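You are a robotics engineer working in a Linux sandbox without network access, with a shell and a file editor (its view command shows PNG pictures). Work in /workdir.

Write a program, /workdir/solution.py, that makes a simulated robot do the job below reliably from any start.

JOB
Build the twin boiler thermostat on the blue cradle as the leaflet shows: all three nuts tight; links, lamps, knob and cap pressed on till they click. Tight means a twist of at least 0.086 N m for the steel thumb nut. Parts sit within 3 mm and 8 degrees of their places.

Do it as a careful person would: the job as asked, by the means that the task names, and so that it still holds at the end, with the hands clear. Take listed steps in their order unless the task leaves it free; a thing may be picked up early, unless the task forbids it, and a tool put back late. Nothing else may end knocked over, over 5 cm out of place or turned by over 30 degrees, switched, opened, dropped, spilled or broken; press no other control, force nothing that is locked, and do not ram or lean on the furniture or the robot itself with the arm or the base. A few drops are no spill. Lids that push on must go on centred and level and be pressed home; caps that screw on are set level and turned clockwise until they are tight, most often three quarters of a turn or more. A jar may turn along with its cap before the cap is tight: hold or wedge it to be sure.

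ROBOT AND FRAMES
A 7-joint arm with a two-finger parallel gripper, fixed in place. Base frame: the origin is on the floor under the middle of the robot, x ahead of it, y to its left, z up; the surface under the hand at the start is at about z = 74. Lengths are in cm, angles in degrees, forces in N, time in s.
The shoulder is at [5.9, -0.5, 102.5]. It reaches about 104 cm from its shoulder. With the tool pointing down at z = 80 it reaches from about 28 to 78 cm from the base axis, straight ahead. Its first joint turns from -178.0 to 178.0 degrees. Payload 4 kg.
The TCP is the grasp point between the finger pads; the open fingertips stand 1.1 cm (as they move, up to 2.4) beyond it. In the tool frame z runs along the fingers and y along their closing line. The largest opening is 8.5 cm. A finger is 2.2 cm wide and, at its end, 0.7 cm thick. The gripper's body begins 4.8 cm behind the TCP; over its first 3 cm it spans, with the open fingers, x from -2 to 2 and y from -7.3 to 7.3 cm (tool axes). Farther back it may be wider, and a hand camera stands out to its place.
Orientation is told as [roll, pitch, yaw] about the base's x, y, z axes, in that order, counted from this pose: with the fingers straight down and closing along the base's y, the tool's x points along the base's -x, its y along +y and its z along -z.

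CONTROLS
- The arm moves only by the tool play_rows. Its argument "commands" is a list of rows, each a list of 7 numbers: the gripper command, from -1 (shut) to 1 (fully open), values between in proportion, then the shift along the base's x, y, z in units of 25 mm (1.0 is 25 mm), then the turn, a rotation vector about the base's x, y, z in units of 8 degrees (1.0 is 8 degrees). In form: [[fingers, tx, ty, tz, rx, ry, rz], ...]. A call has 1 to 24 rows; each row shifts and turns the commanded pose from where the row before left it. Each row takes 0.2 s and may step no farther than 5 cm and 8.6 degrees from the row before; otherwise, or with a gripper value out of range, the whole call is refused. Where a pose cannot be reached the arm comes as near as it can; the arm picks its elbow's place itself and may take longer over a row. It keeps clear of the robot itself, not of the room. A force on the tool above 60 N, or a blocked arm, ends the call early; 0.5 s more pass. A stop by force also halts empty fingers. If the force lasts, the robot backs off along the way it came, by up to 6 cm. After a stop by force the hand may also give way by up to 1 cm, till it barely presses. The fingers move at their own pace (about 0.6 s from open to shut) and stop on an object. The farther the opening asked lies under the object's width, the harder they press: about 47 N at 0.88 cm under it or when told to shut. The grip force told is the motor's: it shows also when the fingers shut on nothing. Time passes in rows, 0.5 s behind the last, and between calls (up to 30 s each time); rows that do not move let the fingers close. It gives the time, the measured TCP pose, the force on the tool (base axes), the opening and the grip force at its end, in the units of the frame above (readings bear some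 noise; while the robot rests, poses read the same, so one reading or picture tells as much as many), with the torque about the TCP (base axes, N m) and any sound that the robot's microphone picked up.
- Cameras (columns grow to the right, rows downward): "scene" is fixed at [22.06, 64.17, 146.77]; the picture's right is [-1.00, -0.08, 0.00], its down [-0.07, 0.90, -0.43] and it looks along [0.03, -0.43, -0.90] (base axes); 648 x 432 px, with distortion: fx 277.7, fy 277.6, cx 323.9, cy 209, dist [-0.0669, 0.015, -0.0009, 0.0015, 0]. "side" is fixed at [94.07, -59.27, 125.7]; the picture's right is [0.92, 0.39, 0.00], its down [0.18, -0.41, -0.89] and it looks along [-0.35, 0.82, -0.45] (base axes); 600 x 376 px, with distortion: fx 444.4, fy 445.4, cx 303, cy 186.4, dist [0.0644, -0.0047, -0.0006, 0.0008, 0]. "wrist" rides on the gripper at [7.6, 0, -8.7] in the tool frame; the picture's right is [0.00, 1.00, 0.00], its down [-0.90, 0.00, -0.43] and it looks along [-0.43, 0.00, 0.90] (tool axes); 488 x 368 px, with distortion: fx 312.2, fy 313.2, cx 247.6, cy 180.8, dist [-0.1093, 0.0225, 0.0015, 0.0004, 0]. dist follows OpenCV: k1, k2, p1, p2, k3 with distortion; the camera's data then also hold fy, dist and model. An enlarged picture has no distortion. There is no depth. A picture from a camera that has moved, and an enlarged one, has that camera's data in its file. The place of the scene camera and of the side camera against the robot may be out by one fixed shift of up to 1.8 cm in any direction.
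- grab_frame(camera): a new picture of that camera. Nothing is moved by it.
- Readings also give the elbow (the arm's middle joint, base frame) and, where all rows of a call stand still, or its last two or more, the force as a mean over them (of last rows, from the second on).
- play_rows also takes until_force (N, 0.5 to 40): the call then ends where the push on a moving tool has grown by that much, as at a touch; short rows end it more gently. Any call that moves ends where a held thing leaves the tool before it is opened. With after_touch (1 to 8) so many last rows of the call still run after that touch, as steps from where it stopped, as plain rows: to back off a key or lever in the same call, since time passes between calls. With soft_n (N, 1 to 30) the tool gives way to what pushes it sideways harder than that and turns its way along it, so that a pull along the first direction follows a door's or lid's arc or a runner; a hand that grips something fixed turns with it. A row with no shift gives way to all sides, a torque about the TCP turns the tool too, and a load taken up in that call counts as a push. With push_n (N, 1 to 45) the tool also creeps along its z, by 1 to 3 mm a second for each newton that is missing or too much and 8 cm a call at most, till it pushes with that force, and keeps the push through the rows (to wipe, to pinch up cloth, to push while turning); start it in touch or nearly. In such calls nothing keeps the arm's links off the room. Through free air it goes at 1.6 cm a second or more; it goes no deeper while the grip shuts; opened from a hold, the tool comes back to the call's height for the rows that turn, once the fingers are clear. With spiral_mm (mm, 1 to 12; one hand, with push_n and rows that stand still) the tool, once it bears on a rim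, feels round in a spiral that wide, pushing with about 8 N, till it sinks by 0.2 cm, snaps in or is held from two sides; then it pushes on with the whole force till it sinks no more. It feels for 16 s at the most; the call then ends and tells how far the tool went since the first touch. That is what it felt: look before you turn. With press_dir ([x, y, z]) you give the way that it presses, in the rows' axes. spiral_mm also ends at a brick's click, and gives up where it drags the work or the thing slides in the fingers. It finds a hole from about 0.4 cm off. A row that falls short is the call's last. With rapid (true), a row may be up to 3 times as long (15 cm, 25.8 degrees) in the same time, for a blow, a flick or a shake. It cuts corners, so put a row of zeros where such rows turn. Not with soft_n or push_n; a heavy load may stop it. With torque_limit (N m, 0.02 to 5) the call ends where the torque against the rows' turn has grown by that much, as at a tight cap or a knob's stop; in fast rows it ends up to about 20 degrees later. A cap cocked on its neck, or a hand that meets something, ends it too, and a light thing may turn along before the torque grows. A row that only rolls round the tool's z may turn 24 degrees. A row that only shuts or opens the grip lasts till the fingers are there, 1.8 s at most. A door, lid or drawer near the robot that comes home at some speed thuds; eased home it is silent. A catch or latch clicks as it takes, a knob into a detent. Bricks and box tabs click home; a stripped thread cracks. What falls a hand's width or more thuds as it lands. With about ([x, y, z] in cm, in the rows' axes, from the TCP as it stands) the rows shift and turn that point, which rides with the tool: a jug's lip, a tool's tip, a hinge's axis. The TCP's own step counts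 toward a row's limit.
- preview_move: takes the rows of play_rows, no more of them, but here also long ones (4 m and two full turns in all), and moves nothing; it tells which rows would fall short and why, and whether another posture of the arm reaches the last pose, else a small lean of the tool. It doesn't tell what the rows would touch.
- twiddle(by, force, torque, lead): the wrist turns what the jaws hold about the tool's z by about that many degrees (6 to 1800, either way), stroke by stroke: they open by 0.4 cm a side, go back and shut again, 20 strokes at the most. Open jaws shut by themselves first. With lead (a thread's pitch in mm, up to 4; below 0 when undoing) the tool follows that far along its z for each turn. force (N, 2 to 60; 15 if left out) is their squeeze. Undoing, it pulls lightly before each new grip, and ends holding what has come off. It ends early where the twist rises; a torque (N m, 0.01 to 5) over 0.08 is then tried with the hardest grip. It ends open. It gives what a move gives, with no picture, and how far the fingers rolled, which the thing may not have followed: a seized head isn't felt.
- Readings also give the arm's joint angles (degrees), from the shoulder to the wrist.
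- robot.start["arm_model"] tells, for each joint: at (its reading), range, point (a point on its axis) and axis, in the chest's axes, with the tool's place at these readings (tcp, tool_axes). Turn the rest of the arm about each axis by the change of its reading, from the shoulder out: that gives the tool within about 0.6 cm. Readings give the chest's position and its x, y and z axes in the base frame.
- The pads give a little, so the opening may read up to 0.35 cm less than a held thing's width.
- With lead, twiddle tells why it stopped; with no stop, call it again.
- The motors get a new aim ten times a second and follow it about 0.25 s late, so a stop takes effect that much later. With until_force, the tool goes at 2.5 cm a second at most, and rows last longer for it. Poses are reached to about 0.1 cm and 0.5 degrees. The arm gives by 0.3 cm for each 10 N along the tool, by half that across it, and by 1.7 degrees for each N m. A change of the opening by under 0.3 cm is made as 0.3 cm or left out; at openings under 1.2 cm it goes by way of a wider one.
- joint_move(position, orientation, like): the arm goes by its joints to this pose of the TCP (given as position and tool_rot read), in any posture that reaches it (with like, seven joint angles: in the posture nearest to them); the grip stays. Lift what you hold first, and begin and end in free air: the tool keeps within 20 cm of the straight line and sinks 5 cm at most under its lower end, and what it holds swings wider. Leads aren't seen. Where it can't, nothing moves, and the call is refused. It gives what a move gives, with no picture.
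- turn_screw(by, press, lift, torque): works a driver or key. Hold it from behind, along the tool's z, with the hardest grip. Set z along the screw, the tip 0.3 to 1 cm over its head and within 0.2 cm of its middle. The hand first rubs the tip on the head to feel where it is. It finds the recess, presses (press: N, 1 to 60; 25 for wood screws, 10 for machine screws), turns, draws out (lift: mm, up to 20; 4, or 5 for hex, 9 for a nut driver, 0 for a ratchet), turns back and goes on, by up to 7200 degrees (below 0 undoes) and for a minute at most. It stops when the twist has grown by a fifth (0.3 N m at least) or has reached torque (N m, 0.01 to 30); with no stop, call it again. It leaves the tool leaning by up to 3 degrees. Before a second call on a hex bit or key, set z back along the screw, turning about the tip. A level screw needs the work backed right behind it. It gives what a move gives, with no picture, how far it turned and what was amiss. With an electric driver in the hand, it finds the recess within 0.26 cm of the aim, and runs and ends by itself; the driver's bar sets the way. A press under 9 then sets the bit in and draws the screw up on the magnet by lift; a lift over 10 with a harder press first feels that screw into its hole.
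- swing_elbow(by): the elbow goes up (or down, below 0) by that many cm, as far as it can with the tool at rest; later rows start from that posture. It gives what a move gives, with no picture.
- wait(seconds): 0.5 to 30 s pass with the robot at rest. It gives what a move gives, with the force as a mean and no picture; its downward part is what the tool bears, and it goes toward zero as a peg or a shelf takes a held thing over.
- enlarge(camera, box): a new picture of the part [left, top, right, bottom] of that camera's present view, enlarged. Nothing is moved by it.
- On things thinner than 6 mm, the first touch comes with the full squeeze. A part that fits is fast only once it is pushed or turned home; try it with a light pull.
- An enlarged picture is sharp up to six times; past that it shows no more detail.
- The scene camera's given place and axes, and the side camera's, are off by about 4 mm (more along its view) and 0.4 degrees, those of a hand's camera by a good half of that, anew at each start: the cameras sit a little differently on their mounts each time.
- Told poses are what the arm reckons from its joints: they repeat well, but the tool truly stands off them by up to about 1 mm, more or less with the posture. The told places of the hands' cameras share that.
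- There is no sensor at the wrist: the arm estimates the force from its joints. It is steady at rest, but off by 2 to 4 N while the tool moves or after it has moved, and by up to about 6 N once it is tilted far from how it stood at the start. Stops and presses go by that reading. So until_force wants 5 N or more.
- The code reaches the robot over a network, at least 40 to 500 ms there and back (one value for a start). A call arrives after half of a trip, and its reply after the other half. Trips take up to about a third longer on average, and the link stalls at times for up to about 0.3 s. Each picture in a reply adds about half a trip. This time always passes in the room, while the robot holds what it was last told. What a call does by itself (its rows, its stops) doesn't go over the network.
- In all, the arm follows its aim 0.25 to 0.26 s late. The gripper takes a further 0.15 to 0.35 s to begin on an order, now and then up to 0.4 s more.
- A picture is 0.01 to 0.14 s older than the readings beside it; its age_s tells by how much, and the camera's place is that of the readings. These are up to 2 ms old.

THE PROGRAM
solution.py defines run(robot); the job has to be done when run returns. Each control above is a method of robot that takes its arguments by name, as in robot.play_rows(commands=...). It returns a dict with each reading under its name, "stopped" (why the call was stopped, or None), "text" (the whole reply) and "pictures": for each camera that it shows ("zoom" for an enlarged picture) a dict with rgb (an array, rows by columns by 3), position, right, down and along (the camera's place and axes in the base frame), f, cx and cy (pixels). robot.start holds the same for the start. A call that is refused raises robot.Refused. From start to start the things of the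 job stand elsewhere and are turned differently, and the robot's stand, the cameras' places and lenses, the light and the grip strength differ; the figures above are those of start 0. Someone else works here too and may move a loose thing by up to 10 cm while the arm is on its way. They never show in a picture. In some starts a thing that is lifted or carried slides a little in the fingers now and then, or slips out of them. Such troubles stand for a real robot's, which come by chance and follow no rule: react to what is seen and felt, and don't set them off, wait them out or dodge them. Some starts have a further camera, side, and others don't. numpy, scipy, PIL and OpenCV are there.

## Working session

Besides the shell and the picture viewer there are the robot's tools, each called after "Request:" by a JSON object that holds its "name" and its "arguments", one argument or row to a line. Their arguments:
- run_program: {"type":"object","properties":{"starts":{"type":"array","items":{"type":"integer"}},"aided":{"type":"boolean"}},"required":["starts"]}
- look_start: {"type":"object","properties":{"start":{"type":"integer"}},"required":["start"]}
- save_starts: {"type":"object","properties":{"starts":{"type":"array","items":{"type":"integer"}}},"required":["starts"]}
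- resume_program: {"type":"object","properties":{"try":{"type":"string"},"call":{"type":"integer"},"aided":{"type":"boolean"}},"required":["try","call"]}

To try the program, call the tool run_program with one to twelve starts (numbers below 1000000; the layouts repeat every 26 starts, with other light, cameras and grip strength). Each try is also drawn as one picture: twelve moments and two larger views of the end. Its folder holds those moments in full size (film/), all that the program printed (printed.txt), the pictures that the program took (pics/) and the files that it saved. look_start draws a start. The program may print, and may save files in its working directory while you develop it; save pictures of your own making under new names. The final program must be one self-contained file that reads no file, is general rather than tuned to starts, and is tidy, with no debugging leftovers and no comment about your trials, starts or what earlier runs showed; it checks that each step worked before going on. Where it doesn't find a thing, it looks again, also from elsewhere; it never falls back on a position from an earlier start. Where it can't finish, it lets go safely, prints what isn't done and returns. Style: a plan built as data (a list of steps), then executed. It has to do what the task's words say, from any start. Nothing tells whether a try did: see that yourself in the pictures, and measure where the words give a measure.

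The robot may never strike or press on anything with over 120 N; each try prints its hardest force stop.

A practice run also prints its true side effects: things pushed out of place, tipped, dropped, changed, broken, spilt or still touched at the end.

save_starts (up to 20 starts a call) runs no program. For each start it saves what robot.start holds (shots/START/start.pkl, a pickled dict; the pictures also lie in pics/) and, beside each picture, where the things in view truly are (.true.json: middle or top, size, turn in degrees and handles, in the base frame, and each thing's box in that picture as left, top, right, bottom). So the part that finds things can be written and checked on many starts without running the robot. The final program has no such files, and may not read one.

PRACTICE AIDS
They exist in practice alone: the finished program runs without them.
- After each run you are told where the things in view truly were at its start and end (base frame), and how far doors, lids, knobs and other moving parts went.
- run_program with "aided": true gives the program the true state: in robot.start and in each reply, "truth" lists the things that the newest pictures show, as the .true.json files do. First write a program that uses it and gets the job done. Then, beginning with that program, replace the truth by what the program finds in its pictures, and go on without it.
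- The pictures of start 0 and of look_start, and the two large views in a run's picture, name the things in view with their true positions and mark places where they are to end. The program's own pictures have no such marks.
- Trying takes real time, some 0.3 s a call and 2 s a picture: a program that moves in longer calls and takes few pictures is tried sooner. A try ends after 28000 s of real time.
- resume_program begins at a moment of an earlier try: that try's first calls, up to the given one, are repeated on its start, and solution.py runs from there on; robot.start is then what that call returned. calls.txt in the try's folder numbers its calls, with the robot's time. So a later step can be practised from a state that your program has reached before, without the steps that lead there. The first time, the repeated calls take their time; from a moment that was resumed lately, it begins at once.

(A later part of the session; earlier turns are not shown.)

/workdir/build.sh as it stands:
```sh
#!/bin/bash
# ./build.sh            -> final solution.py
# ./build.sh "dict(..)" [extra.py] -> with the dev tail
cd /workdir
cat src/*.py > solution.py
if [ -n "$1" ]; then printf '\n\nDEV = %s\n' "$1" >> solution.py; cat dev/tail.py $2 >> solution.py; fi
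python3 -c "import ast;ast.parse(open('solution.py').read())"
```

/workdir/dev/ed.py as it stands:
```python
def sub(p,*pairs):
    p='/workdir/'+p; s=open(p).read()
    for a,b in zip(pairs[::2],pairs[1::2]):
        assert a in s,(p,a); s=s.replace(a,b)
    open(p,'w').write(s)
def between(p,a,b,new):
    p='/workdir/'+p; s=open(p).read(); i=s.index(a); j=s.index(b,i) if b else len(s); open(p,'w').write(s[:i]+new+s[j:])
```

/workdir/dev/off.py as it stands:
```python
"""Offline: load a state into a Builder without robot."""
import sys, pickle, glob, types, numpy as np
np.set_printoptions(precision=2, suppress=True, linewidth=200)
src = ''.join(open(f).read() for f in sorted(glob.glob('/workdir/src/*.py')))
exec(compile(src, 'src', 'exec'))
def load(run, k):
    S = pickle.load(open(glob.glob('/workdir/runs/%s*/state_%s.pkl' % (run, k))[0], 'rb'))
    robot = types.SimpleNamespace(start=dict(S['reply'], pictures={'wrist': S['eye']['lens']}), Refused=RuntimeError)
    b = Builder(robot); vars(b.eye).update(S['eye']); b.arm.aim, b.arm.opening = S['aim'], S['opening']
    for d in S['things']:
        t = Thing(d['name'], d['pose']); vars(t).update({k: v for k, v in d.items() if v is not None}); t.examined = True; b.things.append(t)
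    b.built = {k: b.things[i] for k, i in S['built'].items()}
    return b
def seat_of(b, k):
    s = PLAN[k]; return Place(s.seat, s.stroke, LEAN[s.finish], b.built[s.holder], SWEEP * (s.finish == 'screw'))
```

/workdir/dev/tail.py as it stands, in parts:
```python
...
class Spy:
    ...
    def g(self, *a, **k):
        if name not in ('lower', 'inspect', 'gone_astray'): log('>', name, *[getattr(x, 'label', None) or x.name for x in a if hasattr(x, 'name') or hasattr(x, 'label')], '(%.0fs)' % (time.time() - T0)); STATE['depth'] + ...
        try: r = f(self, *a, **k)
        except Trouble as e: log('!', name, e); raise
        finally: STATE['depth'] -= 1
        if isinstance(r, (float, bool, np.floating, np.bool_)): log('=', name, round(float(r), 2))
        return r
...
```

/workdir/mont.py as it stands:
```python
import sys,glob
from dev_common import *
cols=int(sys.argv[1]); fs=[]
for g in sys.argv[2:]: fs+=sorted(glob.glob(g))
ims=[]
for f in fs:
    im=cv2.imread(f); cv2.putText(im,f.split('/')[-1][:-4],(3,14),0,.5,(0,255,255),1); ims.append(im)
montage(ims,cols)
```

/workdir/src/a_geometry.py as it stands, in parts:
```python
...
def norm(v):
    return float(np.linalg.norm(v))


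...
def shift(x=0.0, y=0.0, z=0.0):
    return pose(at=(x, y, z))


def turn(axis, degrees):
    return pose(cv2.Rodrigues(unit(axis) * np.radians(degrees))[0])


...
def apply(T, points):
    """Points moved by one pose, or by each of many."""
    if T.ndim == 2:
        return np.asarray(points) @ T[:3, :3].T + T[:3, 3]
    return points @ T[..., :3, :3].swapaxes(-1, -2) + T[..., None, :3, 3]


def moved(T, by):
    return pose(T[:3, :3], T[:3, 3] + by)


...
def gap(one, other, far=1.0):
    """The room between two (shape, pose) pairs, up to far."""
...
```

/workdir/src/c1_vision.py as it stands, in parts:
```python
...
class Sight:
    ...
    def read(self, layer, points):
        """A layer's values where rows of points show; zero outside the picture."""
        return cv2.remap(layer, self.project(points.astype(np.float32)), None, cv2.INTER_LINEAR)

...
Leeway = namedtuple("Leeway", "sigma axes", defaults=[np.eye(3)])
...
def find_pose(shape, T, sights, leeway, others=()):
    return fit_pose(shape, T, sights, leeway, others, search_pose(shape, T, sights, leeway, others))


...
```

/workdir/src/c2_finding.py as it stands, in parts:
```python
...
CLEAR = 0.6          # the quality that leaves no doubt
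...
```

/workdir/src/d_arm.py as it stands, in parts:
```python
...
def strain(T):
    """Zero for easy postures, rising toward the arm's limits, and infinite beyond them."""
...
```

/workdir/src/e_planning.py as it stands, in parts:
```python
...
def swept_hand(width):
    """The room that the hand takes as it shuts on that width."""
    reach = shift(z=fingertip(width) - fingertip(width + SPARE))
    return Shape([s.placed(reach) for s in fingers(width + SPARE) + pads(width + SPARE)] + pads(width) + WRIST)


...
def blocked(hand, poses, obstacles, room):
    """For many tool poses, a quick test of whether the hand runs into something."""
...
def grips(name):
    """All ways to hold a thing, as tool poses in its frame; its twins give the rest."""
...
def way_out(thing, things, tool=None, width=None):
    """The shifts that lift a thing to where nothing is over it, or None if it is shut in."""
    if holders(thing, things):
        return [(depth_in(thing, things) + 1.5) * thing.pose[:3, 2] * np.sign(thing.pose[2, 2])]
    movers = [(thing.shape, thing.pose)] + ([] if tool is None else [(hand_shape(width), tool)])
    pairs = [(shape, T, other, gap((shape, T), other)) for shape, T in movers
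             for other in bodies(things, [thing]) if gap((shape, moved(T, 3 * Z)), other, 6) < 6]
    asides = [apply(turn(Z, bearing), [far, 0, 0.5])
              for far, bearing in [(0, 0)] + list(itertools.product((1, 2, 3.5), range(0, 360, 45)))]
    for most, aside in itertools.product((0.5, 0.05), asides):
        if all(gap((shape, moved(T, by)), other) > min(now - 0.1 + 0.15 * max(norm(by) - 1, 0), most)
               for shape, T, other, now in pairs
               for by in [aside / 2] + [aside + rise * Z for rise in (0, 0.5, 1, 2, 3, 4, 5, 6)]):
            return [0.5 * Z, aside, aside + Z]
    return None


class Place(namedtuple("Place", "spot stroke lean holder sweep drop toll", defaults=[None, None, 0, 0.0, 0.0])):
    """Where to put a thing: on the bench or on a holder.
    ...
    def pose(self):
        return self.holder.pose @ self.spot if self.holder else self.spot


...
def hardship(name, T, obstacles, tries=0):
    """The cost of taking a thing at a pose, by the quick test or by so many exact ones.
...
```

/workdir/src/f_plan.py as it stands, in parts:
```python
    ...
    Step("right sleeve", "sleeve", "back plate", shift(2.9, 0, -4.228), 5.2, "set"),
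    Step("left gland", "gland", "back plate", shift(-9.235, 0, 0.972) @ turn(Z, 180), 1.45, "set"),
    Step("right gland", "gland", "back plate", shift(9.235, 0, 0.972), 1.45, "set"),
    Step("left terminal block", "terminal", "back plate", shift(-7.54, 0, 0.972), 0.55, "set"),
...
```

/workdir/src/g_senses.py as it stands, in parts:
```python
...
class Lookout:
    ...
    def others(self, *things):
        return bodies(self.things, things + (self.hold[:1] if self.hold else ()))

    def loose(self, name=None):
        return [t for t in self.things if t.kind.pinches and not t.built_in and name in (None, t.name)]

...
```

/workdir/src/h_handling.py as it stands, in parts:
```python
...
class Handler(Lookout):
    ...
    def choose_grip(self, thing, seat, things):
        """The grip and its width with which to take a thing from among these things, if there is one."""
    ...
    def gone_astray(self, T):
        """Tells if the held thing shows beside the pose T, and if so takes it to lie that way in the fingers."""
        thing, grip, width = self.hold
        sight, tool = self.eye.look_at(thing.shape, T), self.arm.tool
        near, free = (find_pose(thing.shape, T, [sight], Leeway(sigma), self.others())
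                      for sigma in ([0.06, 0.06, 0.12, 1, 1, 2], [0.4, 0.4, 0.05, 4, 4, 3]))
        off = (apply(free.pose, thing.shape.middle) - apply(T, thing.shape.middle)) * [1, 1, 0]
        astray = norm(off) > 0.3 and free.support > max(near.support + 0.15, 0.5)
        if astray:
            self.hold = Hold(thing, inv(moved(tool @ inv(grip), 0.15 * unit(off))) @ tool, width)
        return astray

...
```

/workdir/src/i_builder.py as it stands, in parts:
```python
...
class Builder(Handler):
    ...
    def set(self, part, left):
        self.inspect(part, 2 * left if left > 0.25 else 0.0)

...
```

View /workdir/v.png

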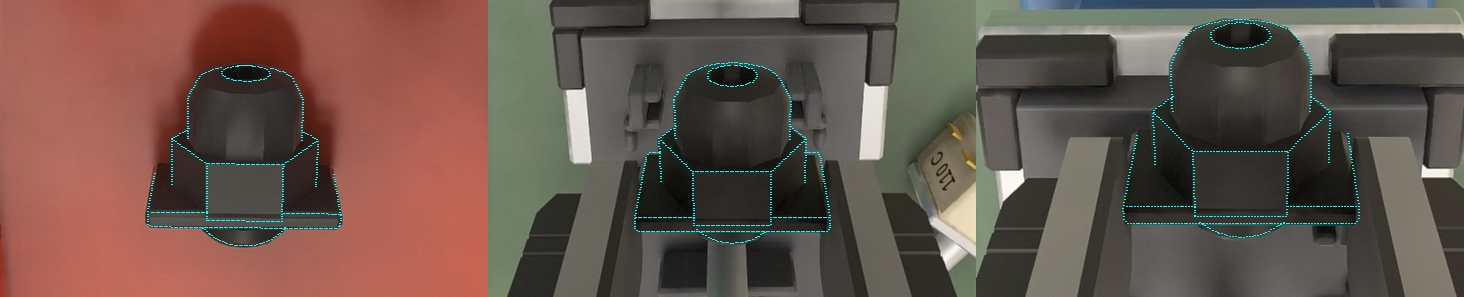

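```bash
cd /workdir && python3 - <<'E'
exec(open('dev/ed.py').read())
sub('src/f_plan.py', 'shift(-9.235, 0, 0.972)', 'shift(-9.17, 0, 0.972)', 'shift(9.235, 0, 0.972)', 'shift(9.17, 0, 0.972)')
between('src/h_handling.py', '        near, free = (find_pose(', '        if astray:', '''        fit = find_pose(thing.shape, T, [sight], Leeway([0.4, 0.4, 0.04, 4, 4, 3]), self.others())
        off = (apply(fit.pose, thing.shape.middle) - apply(T, thing.shape.middle)) * [1, 1, 0]
        astray = norm(off) > 0.3 and fit.quality > CLEAR
''')
between('src/e_planning.py', '    asides = [apply(turn(Z, bearing), [far, 0, 0.5])', '    return None\n\n\nclass Place', '''    asides = [apply(turn(Z, bearing), [far, 0, lift])
              for far, lift, bearing in [(0, 0.5, 0), *itertools.product((1, 2, 3.5), (0.5, 1.5), range(0, 360, 45))]]
    for most, aside in itertools.product((0.5, 0.05), asides):
        if all(gap((shape, moved(T, by)), other) > min(now - 0.1 + 0.15 * max(norm(by) - 1, 0), most)
               for by in [aside * [k, k, 1] for k in (1, 0.5, 0)] + [aside + rise * Z for rise in (3, 2, 1, 0.5, 4, 5, 6)]
               for shape, T, other, now in pairs):
            return [aside[2] * Z, aside, aside + Z]
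''')
E
cat > /tmp/r.py <<'E'
exec(open('/workdir/dev/off.py').read())
b = load('030_start24', 5); g = b.loose('gland')[0]; print(g.middle, g.pose[:3, 0], g.pose[2, :3])
print(way_out(g, b.things), hardship('gland', g.pose, b.others(g)), hardship('gland', g.pose, b.others(g), 30), b.choose_grip(g, seat_of(b, 4), b.things)[1], b.choose_grip(g, None, b.things)[1])
print([ (t.name, round(gap((g.shape, g.pose), (t.shape, t.pose), 5), 2)) for t in b.things[1:] if gap((g.shape, g.pose), (t.shape, t.pose), 5) < 5])
E
python3 /tmp/r.py
F() { grep -v 'play [0-9]*  t' | sed "s/ e \[[^]]*\]//; s/{[^}]*}//; s/  */ /g; s/; the commanded.*//; s/ w [0-9].*the tool went//; s/stopped in row 3: it.*//" | grep -v '> \(carry\|bring\)\|! \(carry\|do\|bring\)' | cut -c1-150; }
awk '/DROP/{n++} n==3,/STATE 10/' runs/030_start24/log.txt | awk '/STATE 10/{exit} {print}' | F | grep -v '^ *f[0-9]* control' | head -40
```

```text
[59.47 36.88 75.84] [-0.45 -0.89 -0.06] [-0.06 -0.01  1.  ]
[array([0. , 0. , 1.5]), array([3.5, 0. , 1.5]), array([3.5, 0. , 2.5])] 33.09589846704038 33.09589846704038 None None
[('cradle', 0.03), ('tray', -0.22), ('plate', 3.11), ('terminal', 2.46), ('gland', -0.23)]
DROP 9 28 [ 83.67 28.91 100.47]
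> do control thermostat (667s)
> look_round (667s)
find control (True,) []
stock: dropped [] missing ['control']
> survey (673s)
find control (True,) [0.47, 0.46, 0.46] [69.1 12.49 76.08] [-1. 0.02 -0.03]
find cap (True,) [0.44, 0.42, 0.4] [66.42 11.42 74.93] [-0. 0.01 -1. ]
stock: dropped ['cap'] missing []
> take control (708s)
> examine control (708s)
find control (True,) [0.66, 0.65, 0.65] [69.14 12.48 75.77] [-1. 0.04 -0.03]
#393 play 6 t748 [69.94, 12.46, 79.4] F [1.1, -1.4, 1.9] w 4.44 0.6 j3 10 stopped in row 6: TOUCH
! take the fingers did not close on the control as they should
> do control thermostat (732s)
> take control (733s)
> examine control (733s)
find control (True,) [0.64, 0.64, 0.64] [69.06 12.39 75.62] [-1. 0.05 -0.06]
#403 play 6 t771 [70.08, 11.32, 79.33] F [0.0, 0.1, 1.5] w 4.44 0.7 j3 -3 stopped in row 6: TOUCH
! take the fingers did not close on the control as they should
> do control thermostat (753s)
> take control (753s)
> examine control (753s)
find control (True,) [0.65, 0.65, 0.65] [69.2 12.55 75.74] [-1. 0.04 -0.03]
> examine control (776s)
find control (True,) [0.69, 0.63, 0.63] [69.14 12.6 75.77] [-1. 0.04 0.01]
#422 play 5 t818 [69.92, 12.25, 78.25] F [0.8, -0.7, 3.7] w 4.47 2.5 j3 -31 
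! take the fingers did not close on the control as they should
> do control thermostat (810s)
> take control (811s)
> examine control (811s)
find control (True,) [0.66, 0.66, 0.66] [69.01 11.2 75.92] [-1. 0.02 -0.05]
#434 play 5 t845 [69.16, 11.9, 79.38] F [0.3, -1.0, 3.4] w 4.47 0.7 j3 14 stopped in row 5: TOUCH
! take the fingers did not close on the control as they should
> do control thermostat (831s)
> take control (831s)
> examine control (831s)
find control (True,) [0.68, 0.68, 0.65] [69.19 11.07 75.55] [-1. 0.05 -0.02]
> examine control (848s)
find control (True,) [0.67, 0.67, 0.67] [69.17 11.12 75.9 ] [-1. 0.03 -0.04]
```

```bash
cd /workdir && awk '/STATE 9 /,/#393 /' runs/030_start24/log.txt | grep 'f[0-9]* control' | tail -9 | uniq -f1 | cut -c1-90; cat > /tmp/r.py <<'E'
exec(open('/workdir/dev/off.py').read())
b = load('030_start24', 5); g = b.loose('gland')[0]; held = grips('gland'); obs = b.others(g)
tools = g.pose @ held.poses; tilt = np.degrees(np.arccos(-tools[:, 2, 2]))
for w in set(held.widths):
    k = (held.widths == w) & (tilt < 76); P = tools[k]; st = np.isfinite(strain(P)); P = P[st]
    print(w, k.sum(), st.sum(), {t.name: int((~blocked(swept_hand(w), P, [(t.shape, t.pose)], .08)).sum()) for t in b.things[1:] if t is not g and norm(t.middle - g.middle) < 25})
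    P = P[~blocked(swept_hand(w), P, [(t.shape, t.pose) for t in b.things if t.name in ('cradle', 'plate')], .08)]
    for T in P[:6]: print(T[:3, 2], T[:3, 3], [(t.name, round(gap((swept_hand(w), T), (t.shape, t.pose)), 2)) for t in b.things[1:] if t is not g and gap((swept_hand(w), T), (t.shape, t.pose)) < .2])
E
python3 /tmp/r.py; python3 mont.py 3 runs/030_start24/f07{4,5}.jpg $(awk '/STATE 9 /,/#393 /' runs/030_start24/log.txt | grep -o 'f[0-9][0-9]* control' | tail -1 | cut -c1-4 | sed 's|^|runs/030_start24/|; s|$|.jpg|')
```

```text
f129 control q0.76 s0.75 v0.91 [ 0.02  0.02 -0.    1.25 -0.49  0.84]
f130 control q0.71 s0.66 v0.92 [-0.02 -0.04 -0.    0.   -0.    0.05]
f131 control q0.64 s0.51 v0.96 [-0.03 -0.03  0.03 -0.92  1.3  -0.45]
f133 control q0.67 s0.59 v0.98 [ 0.08 -0.03 -0.6  -7.93  2.2  -0.5 ]
f135 control q0.63 s0.51 v0.96 [ 0.01 -0.04 -0.26  1.54  0.9  -2.21]
f137 control q0.61 s0.51 v0.91 [-0.3  -0.05  0.17  2.77  4.19 -0.16]
2.0 0 0 {'cradle': 0, 'tray': 0, 'hood': 0, 'plate': 0, 'limiter': 0, 'bar': 0, 'sleeve': 0, 'knob': 0, 'link': 0, 'terminal': 0, 'gland': 0, 'nut': 0}
2.98 394 220 {'cradle': 0, 'tray': 118, 'hood': 220, 'plate': 36, 'limiter': 220, 'bar': 220, 'sleeve': 220, 'knob': 220, 'link': 218, 'terminal': 218, 'gland': 220, 'nut': 220}
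2.7 390 270 {'cradle': 0, 'tray': 106, 'hood': 270, 'plate': 52, 'limiter': 270, 'bar': 270, 'sleeve': 270, 'knob': 270, 'link': 270, 'terminal': 270, 'gland': 270, 'nut': 270}
```

View /workdir/v.png

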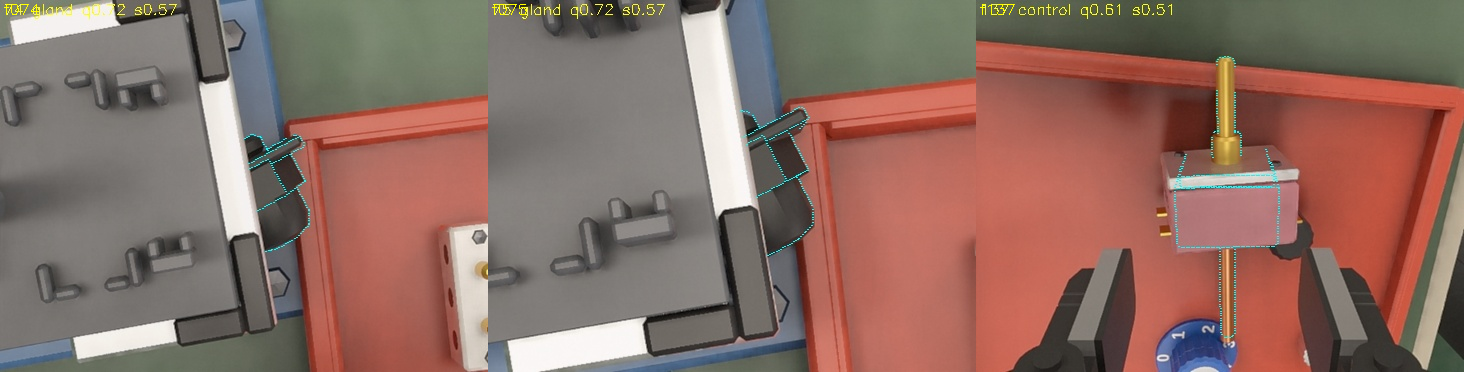

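```bash
cd /workdir && python3 mont.py 3 runs/030_start24/f13{1,2,4}.jpg
```

```text
(no output)
```

View /workdir/v.png

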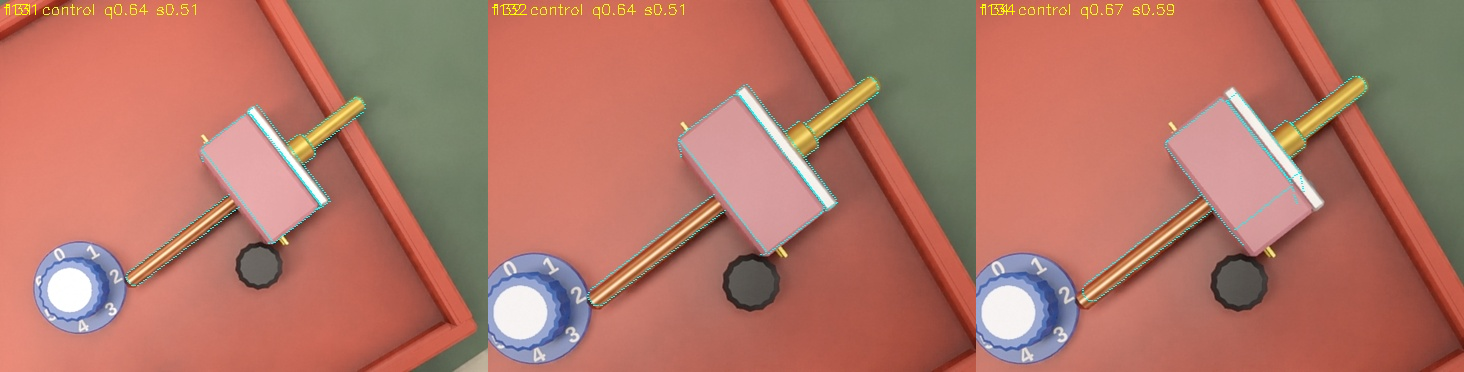

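```bash
cd /workdir && ./build.sh "dict(keep=1)" && wc -l src/* solution.py && ls
```

```text
   257 src/a_geometry.py
   159 src/b1_parts.py
   150 src/b2_kinds.py
   255 src/c1_vision.py
   191 src/c2_finding.py
   223 src/d_arm.py
   386 src/e_planning.py
    30 src/f_plan.py
   201 src/g_senses.py
   219 src/h_handling.py
   159 src/i_builder.py
  2342 solution.py
  4572 total
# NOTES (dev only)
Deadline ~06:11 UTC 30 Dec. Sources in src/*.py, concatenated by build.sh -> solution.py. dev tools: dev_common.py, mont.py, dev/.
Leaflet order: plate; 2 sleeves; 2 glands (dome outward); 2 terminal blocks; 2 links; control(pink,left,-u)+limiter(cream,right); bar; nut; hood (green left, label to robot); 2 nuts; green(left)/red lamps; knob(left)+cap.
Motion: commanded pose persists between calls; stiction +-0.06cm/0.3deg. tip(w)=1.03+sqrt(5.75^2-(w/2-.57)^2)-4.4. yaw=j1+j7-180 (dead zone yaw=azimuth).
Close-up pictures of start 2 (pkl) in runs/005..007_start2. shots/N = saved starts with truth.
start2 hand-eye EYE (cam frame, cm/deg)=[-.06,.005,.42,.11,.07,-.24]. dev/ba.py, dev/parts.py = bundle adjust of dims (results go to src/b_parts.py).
enlarge reply has NO arm readings. run_program output costs ~1.4k tokens per start: ALWAYS try one start before a batch.
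all.sh
build.sh
det.py
dev
dev_common.py
lg.sh
mont.py
pics
plan_t.py
res.sh
runs
shots
sl.sh
solution.py
src
start0
t.py
t1.py
v.png
v2.png
xb.sh
```

```bash
cd /workdir && cat src/g_senses.py src/h_handling.py
```

```text
# ---------------------------------------------------------------------------------------------
# Keeping track of the bench
# ---------------------------------------------------------------------------------------------
SURVEY = [(8, 55, -10), (42, 55, -10), (76, 55, -10), (80, 72, 5), (55, 72, 5), (28, 72, 5), (2, 72, 5)]
TILES = [(0, 0, 1, 1), (0, 0.03, 0.575, 0.6), (0.425, 0.03, 1, 0.6)]
Hold = namedtuple("Hold", "thing grip width")


def main_body(group):
    """Of things that are built together, the one that shows best."""
    return next((t for name in ("hood", "plate") for t in group if t.name == name), group[0])


class Lookout:
    """Knows where the things are, moves the hand clear of them, and looks for those that are lost."""

    def __init__(self, robot):
        self.arm = Arm(robot)
        self.eye = Eye(self.arm)
        self.things, self.hold, self.lost, self.mirages = [], None, None, []

    def others(self, *things):
        return bodies(self.things, things + (self.hold[:1] if self.hold else ()))

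    def loose(self, name=None):
        return [t for t in self.things if t.kind.pinches and not t.built_in and name in (None, t.name)]

    def lose(self, thing, near):
        self.things.remove(thing)
        self.hold, self.lost = None, near

    def check_hold(self):
        if self.hold and self.arm.width < self.hold.width - 0.42:
            thing = self.hold.thing
            self.lose(thing, self.arm.tool[:3, 3])
            raise Trouble(f"the {thing.name} slipped out of the fingers")

    def travel(self, goal):
        arm = self.arm
        if distance(arm.aim, goal) < 0.3 and norm(turn_between(arm.aim, goal)) < 1:
            return
        movers = [(hand_shape(round(max(arm.opening, arm.width), 1)), np.eye(4))]
        movers += [(self.hold.thing.shape, inv(self.hold.grip))] if self.hold else []
        stopped = arm.follow(route(arm.aim, goal, movers, self.others()))
        self.check_hold()
        if stopped or distance(arm.tool, goal) > 1 or norm(turn_between(arm.tool, goal)) > 3:
            arm.follow([raised(arm.aim, TABLE + 28)])
            arm.unwind()
            self.check_hold()
            raise Trouble(f"the arm did not arrive ({stopped or 'out of reach'})")

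    def straighten(self):
        """Unwinds the arm if it needs it, where it is or else over the middle of the bench."""
        for T in (raised(self.arm.aim, TABLE + 28), self.eye.viewpoint(BENCH_SIDE, 60, TABLE + 44, 0)):
            if self.arm.wound_up:
                self.travel(T)
                self.arm.unwind()
                self.check_hold()

    def look_down(self, point, height, slant=0):
        """Takes the camera that far above a point, to see it at that slant, or as near to there as the arm reaches."""
        x, y, _ = point - SHOULDER
        views = [(lean, self.eye.viewpoint(heading([x, y]), np.hypot(x, y) - 2 - height * np.tan(np.radians(lean)),
                                           point[2] + height, lean)) for lean in range(-30, 40, 5)]
        self.travel(raised(min(views, key=lambda view: ((view[0] - slant) / 15) ** 2 + min(2 * strain(view[1]), 9))[1], 0))
        self.arm.grip(OPEN)

    def survey(self, aside=0):
        """Looks over the whole bench, from viewpoints that far aside of the usual ones, and takes stock."""
        shots = []
        for bearing, radius, lean in SURVEY:
            self.travel(self.eye.viewpoint(bearing + aside, radius, TABLE + 44, lean))
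            self.arm.grip(OPEN)
            shots += [self.eye.shoot(box) for box in TILES]
        first = not self.things
        if first:
            self.eye.calibrate(shots[::len(TILES)])
        sights = [self.eye.develop(shot) for shot in shots]
        self.things = self.things or [find_bench(sights[::len(TILES)])]
        self.take_stock(sights, first)

    def look_round(self):
        """Takes stock near where something was lost."""
        self.look_down(np.r_[self.lost[:2], TABLE], 38)
        self.lost = None
        self.take_stock([self.eye.develop(self.eye.shoot(box)) for box in TILES])

    def take_stock(self, sights, first=False):
        """Drops the things that aren't where they were, and adds the missing ones that show."""
        for thing in self.loose():
            views = best_views(thing.shape, thing.pose, sights)
            fit = fit_pose(thing.shape, thing.pose, views, Leeway([0.15] * 3 + [0.5] * 3), self.others(thing))
            if fit.shown > 0.6 and fit.quality < FOUND + 0.1:
                self.things.remove(thing)
        for sight in sights:
            strike_off(sight, self.things)
        for fallen, (name, kind) in itertools.product([False] * first + [True], KINDS.items()):
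            for _ in range(kind.count - sum(t.name == name for t in self.things)):
                matches = [Thing(name, fit.pose) for fit in find(name, sights, self.things, fallen) if fit.quality > FOUND]
                matches = [t for t in matches if not any(m.name == name and norm(m.middle - t.middle) < 2 for m in self.mirages)]
                if not matches:
                    break
                thing = matches[0]
                self.place_model(thing, thing.pose, next((t.pose for t in self.things if t.name == "tray"), thing.pose))
                thing.examined, thing.tumbled = not fallen and thing.pose[2, 2] > 0.9, fallen
                self.things.append(thing)
                for sight in sights:
                    strike_off(sight, [thing])

    def place_model(self, thing, T, model):
        """Takes over a measured pose, laid level if it nearly is, and turned like the model."""
        level = levelled(thing.name, T, [t for t in self.things if t is not thing])
        thing.pose = like(thing.name, T if level is None else level, model)
        return level is not None

    def relocate(self, thing):
        """Measures a loose thing anew from where the hand is, and tells if it is there."""
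        sight, others = self.eye.look_at(thing.shape, thing.pose, margin=1.5), self.others(thing)
        lean = 1.0 if levelled(thing.name, thing.pose, self.things) is not None else 4.0
        fit = find_pose(thing.shape, thing.pose, [sight], Leeway([0.35, 0.35, 0.2, lean, lean, 5]), others)
        if fit.support < (0.4 if fit.quality > 0.45 else 0.7):
            return False
        if self.place_model(thing, fit.pose, thing.pose):
            flat = fit_pose(thing.shape, thing.pose, [sight], Leeway([0.3, 0.3, 0.03, 0.02, 0.02, 3]), others)
            thing.pose = like(thing.name, flat.pose, thing.pose)
        return True

    def examine(self, thing):
        """Looks at a loose thing from above and at a slant, to tell which way it lies."""
        self.look_down(thing.middle, 24 + 0.5 * thing.shape.radius)
        sights, rest = [self.eye.look_at(thing.shape, thing.pose, margin=3)], [t for t in self.things if t is not thing]
        strike_off(sights[0], rest)
        matches = find(thing.name, sights, rest, True, thing.middle)
        if not matches or matches[0].quality < FOUND:
            self.mirages.append(thing)
            self.lose(thing, thing.middle)
            raise Trouble(f"the {thing.name} is not where it was")
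        guesses = np.array([like(thing.name, fit.pose, thing.pose) for fit in matches if fit.quality > 0.8 * matches[0].quality])
        guesses = guesses[spaced(guesses[:, :3].reshape(len(guesses), -1), 0.4, 6)]
        self.look_down(apply(guesses[0], thing.shape.middle), 20 + 0.5 * thing.shape.radius, slant=25)
        sights.append(self.eye.look_at(thing.shape, guesses[0], margin=2))
        leeway = Leeway([0.3, 0.3, 0.6, 6, 6, 6 if thing.kind.fold or guesses[0][2, 2] < 0.9 else 0.01])
        fits = [find_pose(thing.shape, T, sights, leeway, self.others(thing)) for T in [*guesses, thing.pose]]
        best = max(fits, key=lambda fit: fit.quality * (1 + 0.03 * fit.pose[:3, 2] @ thing.pose[:3, 2]))
        self.place_model(thing, best.pose, thing.pose)
        thing.examined = thing.tumbled = True

    def measure_hold(self):
        """Measures how the thing lies in the fingers: as it was taken, slid along them, or swung round."""
        thing, grip, width = self.hold
        tool, others = self.arm.tool, self.others()
        T, axes = tool @ inv(grip), tool[:3, :3]
        sideways = 0.03 + 0.4 * max(abs(tool[2, 0]), abs((thing.pose @ grip)[2, 0]))
        sight, slide = self.eye.look_at(thing.shape, T, margin=1.5), Leeway([sideways, 0.05, 0.5, 1, 8, 2], axes)
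        fit = fit_pose(thing.shape, T, [sight], Leeway([0.05, 0.05, 0.07, 0.5, 1, 1], axes), others)
        for swings in ([0], range(-60, 61, 20)):
            for swung in (spun(T, a * axes[:, 1], apply(tool, (fingertip(width) - 0.5) * Z)) for a in swings):
                slid = find_pose(thing.shape, swung, [sight], slide, others)
                fit = slid if slid.support > fit.support + 0.08 else fit
            if fit.support > 0.5:
                break
        self.hold = Hold(thing, inv(fit.pose) @ tool, width)

    def measure_holder(self, holder, lookouts, least, riders=()):
        """Measures what a thing is to go on, from postures like that at the seat; tells if it showed that well."""
        group = [t for t in self.things if t.built_in] if holder.built_in else [holder]
        main = main_body(group)
        stages = [(main, [*group, *riders], [0.2, 0.2, 0.02, 0.05, 0.05, 0.5]),
                  (holder, [holder], [0.05, 0.05, 0.02, 0.2, 0.2, 1])]
        stages, views = stages[:1 + (holder is not main)], []
        for tool in lookouts:
            self.travel(tool)
            views.append([self.eye.look_at(body.shape, body.pose, self.hold) for body, _, _ in stages])
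        for (body, moving, leeway), sights in zip(stages, zip(*views)):
            fit = (find_pose if body is main else fit_pose)(body.shape, body.pose, sights, Leeway(leeway), self.others(body))
            if fit.support < least:
                return body is not main
            change = fit.pose @ inv(body.pose)
            for thing in moving:
                thing.pose = change @ thing.pose
        return True

    def inspect(self, thing, rise=0.0, proud=0.3):
        """Checks that a thing, which may stand up to the rise above its place, is there and no higher than proud."""
        leeway = Leeway([0.08, 0.08, 0.04 + rise / 2, 1, 1, 2])
        for look in range(3):
            if look == 2:
                self.look_down(thing.middle, 18 + thing.shape.radius, slant=25)
            if look:
                self.measure_holder(main_body([t for t in self.things if t.built_in]), [self.arm.aim], 0.54, [thing])
            sight = self.eye.look_at(thing.shape, thing.pose)
            fit = find_pose(thing.shape, moved(thing.pose, rise / 2 * Z), [sight], leeway, self.others(thing))
            off = apply(fit.pose, thing.shape.middle) - thing.middle
            if fit.support > 0.45 and norm(off[:2]) < 0.28 and off[2] < proud and angle(fit.pose[:3, 2], Z) < 6:
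                return
        thing.examined = self.relocate(thing)
        if not thing.examined:
            self.lose(thing, thing.middle)
        raise Trouble(f"the {thing.name} does not sit in its place")


# ---------------------------------------------------------------------------------------------
# Taking things and putting them down
# ---------------------------------------------------------------------------------------------
DROP = 0.25          # how far above its place a thing may be let go


class Handler(Lookout):
    """Brings loose things to a seat or out of the way."""

    def choose_grip(self, thing, seat, things):
        """The grip and its width with which to take a thing from among these things, if there is one."""
        if way_out(thing, things) is None or hardship(thing.name, thing.pose, bodies(things, [thing])) >= 30:
            return None, None
        choice, rise = (np.inf,), depth_in(thing, things) + 1.5
        if seat:
            choice = Prospects(thing, things, seat, []).best_grip(rise, thing.shunned)
        if choice[0] > REGRIP + 3:
            choice = Prospects(thing, things, seat, stations(thing, things)).best_grip(rise, thing.shunned)
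        return choice[1:]

    def make_room(self, thing, seat):
        """Does something about a thing that cannot be taken as it lies."""
        if thing.shunned:
            thing.shunned = []
            return
        neighbours = [(gap((thing.shape, thing.pose), (t.shape, t.pose), 6), t) for t in self.loose() if t is not thing]
        neighbours = [t for space, t in sorted(neighbours, key=lambda pair: pair[0]) if space < 6]
        for gone in [[t] for t in neighbours] + [neighbours] * (len(neighbours) > 1):
            if self.choose_grip(thing, seat, [t for t in self.things if t not in gone])[0] is not None:
                for other in gone:
                    if self.choose_grip(other, None, self.things)[0] is not None:
                        self.carry(other, None)
                        return
        self.drag(thing)

    def drag(self, thing):
        """Slides a thing under the fingertips to where it is easier to take."""
        arm, plan = self.arm, best_drag(thing, self.things)
        if plan is None:
            raise Trouble(f"the {thing.name} cannot be taken where it lies")
        opening, tool, way = plan
        planned, arm.opening, thing.examined = thing.pose, max(opening, 3.0), False
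        self.travel(raised(tool, tool[2, 3] + 5))
        if self.relocate(thing) and distance(thing.pose, planned) < 1:
            arm.grip(opening)
            self.travel(moved(tool, thing.pose[:3, 3] - planned[:3, 3] + 1.2 * Z))
            hold = inv(thing.pose) @ arm.aim
            thing.dragged_from.append(thing.pose)
            arm.drag(way[1:])
            thing.pose = moved(arm.aim @ inv(hold), (thing.pose - arm.aim @ inv(hold))[2, 3] * Z)
            arm.follow([moved(arm.aim, 3 * Z)])

    def line_up(self, thing, seat):
        """Brings the open fingers over a thing, and gives the grip and its width."""
        for attempt in range(7):
            if not thing.examined:
                self.examine(thing)
            grip, width = self.choose_grip(thing, seat, self.things)
            if grip is None:
                self.make_room(thing, seat)
                continue
            planned, self.arm.opening = thing.pose @ grip, width + SPARE
            self.travel(planned @ shift(z=-5))
            if not self.relocate(thing):
                thing.examined, thing.shunned = False, thing.shunned + [planned] * attempt
            elif (distance(thing.pose @ grip, planned) < 1.0
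                  and np.isfinite(crowding(thing.pose @ grip, width, self.others(thing), 1.5))):
                return grip, width
        raise Trouble(f"no way is found to take the {thing.name}")

    def take(self, thing, seat):
        """Takes hold of a thing in a way that suits the seat, and lifts it."""
        arm, (grip, width) = self.arm, self.line_up(thing, seat)
        tool = thing.pose @ grip
        arm.follow([tool @ shift(z=-2.5)])
        met = arm.follow([tool], stride=0.5, until_force=9)
        if not met:
            arm.grip(width - 0.9)
        if met or abs(arm.width - width + 0.05) > 0.3:
            empty = arm.width < width - 0.7
            arm.grip(width + SPARE)
            self.back_off()
            if empty and thing.shunned:
                self.mirages.append(thing)
                self.lose(thing, thing.middle)
            thing.examined, thing.shunned = False, thing.shunned + [tool]
            raise Trouble(f"the fingers did not close on the {thing.name} as they should")
        self.hold = Hold(thing, grip @ shift(*(inv(tool) @ arm.tool)[:3, 3] * [1, 0, 1]), width)
        thing.shunned = []
        self.lift(way_out(thing, self.things, tool, width))

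    def lift(self, shifts):
        """Lifts the thing just taken by these shifts; past an overhang it feels its way, and gives up if it snags."""
        arm, thing, tool = self.arm, self.hold.thing, self.arm.aim
        way = [moved(tool, by) for by in shifts or [0.5 * Z]]
        arm.follow(way, stride=1.0)
        tight = shifts is None or len(shifts) > 1 and norm(shifts[-1][:2]) > 0
        snagged = tight and arm.follow([moved(arm.aim, 5 * Z)], 0.5, until_force=9)
        self.check_hold()
        if snagged:
            arm.follow([way[-1], moved(way[-1], (tool[2, 3] - way[-1][2, 3] + 0.3) * Z)], 0.5, until_force=9)
            self.let_go(moved(thing.pose, (way[-1] - tool)[:3, 3] * [1, 1, 0]))
            self.back_off()
            thing.examined = False
            raise Trouble(f"the {thing.name} catches on something above it")

    def choose_place(self, seat):
        """The place to which the held thing goes next, and its pose there: at worst, back where it was."""
        thing, grip, width = self.hold
        if seat:
            cost, place, T = Prospects(thing, self.things, seat, []).best_place(grip, width, drop=DROP)
            if cost < REGRIP + 3:
                return place, T
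        for goal in [seat] * bool(seat) + [None]:
            _, place, T = Prospects(thing, self.things, goal, stations(thing, self.things)).best_place(grip, width, drop=DROP)
            if place:
                return place, T
        return Place(thing.pose, depth_in(thing, self.things)), thing.pose

    def bring(self, seat):
        """Carries the held thing over the seat, or over a place on the way to it, and lines it up."""
        thing = self.hold.thing
        for _ in range(3):
            place, T = self.choose_place(seat)
            hover, twin = moved(T, (place.stroke + 1.5) * Z) @ self.hold.grip, inv(place.pose) @ T
            if place.holder:
                aside = [raised(moved(hover @ shift(0, 12 * s, -2), Z), hover[2, 3]) for s in BOTH]
                if thing.shape.radius > 8 or not self.measure_holder(place.holder, [hover], 0.54):
                    self.measure_holder(place.holder, aside, 0.4)
            self.travel(hover)
            self.measure_hold()
            T = place.pose @ twin
            if np.isfinite(crowding(moved(T, (place.drop + DROP) * Z) @ self.hold.grip, self.hold.width, self.others(), place.stroke)):
                break
        for height, stride in ((1.2, 1.0), (0.35, 0.5)):
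            self.arm.follow([moved(T, (place.stroke + height) * Z) @ self.hold.grip], stride)
            self.check_hold()
        return place, T

    def height_over(self, T):
        return (self.arm.tool @ inv(self.hold.grip))[2, 3] - T[2, 3]

    def lower(self, T, stroke):
        """Lowers the held thing till it touches, and tells how far above the pose T it has stopped."""
        arm = self.arm
        for height, stride in [(stroke - 0.7, 0.15), (0.3, 0.5)] * bool(stroke > 2) + [(-0.6, 0.15)]:
            if self.height_over(T) > height + 0.1:
                if arm.follow([moved(arm.aim, (height - self.height_over(T)) * Z)], stride, until_force=7):
                    break
        self.check_hold()
        return self.height_over(T)

    def insert(self, T, stroke, proud):
        """Lowers the held thing to about that far above the pose T, feeling its way in if it catches.

        A thing that is well in but stops a little higher may only have slid in the fingers.
        """
        left = self.lower(T, stroke)
        if left < proud or self.arm.clicked:
            return
        for _ in range(3):
            guided = self.arm.feel_in(0.2)
            before, left = left, self.lower(T, stroke)
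            if self.arm.clicked:
                return
            if left < proud + 0.15 * guided or left > before - 0.1:
                break
        if left > np.clip(stroke - 0.1, proud, proud + 0.45) or stroke and self.gone_astray(moved(T, left * Z)):
            self.draw_back(T, stroke)

    def gone_astray(self, T):
        """Tells if the held thing shows beside the pose T, and if so takes it to lie that way in the fingers."""
        thing, grip, width = self.hold
        sight, tool = self.eye.look_at(thing.shape, T), self.arm.tool
        fit = find_pose(thing.shape, T, [sight], Leeway([0.4, 0.4, 0.04, 4, 4, 3]), self.others())
        off = (apply(fit.pose, thing.shape.middle) - apply(T, thing.shape.middle)) * [1, 1, 0]
        astray = norm(off) > 0.3 and fit.quality > CLEAR
        if astray:
            self.hold = Hold(thing, inv(moved(tool @ inv(grip), 0.15 * unit(off))) @ tool, width)
        return astray

    def draw_back(self, T, stroke, upside_down=False):
        """Lifts the held thing off a place into which it does not go.

        One that has tumbled, looks nearly alike both ways and is refused twice is taken to be upside down.
        """
        (thing, grip, width), left = self.hold, self.height_over(T)
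        self.arm.follow([moved(self.arm.aim, (stroke + 1.5 - left) * Z)], stride=1.0)
        thing.refusals += 1
        if upside_down or thing.tumbled and thing.kind.turned_over == "nearly" and thing.refusals % 2 == 0:
            thing.pose, self.hold = thing.pose @ overturn(thing.name), Hold(thing, overturn(thing.name) @ grip, width)
            raise Trouble(f"the {thing.name} seems to be upside down")
        raise Trouble(f"the {thing.name} does not go into its place")

    def let_go(self, T):
        thing, _, width = self.hold
        self.arm.grip(width + 0.7)
        thing.pose, self.hold = T, None

    def back_off(self):
        self.arm.follow([self.arm.tool @ shift(z=-5)], stride=1.5)

    def carry(self, thing, seat):
        """Takes a thing over its seat, by way of other places if it has to be taken anew; with no seat, aside."""
        for _ in range(4):
            if not self.hold:
                self.take(thing, seat)
            place, T = self.bring(seat)
            if place is seat:
                return T
            self.insert(T, place.stroke, 0.6 if place.holder else 2.0)
            self.let_go(T)
            self.back_off()
            thing.put_down.append(T)
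            if seat is None:
                return T
        raise Trouble(f"the {thing.name} could not be turned the right way")
```

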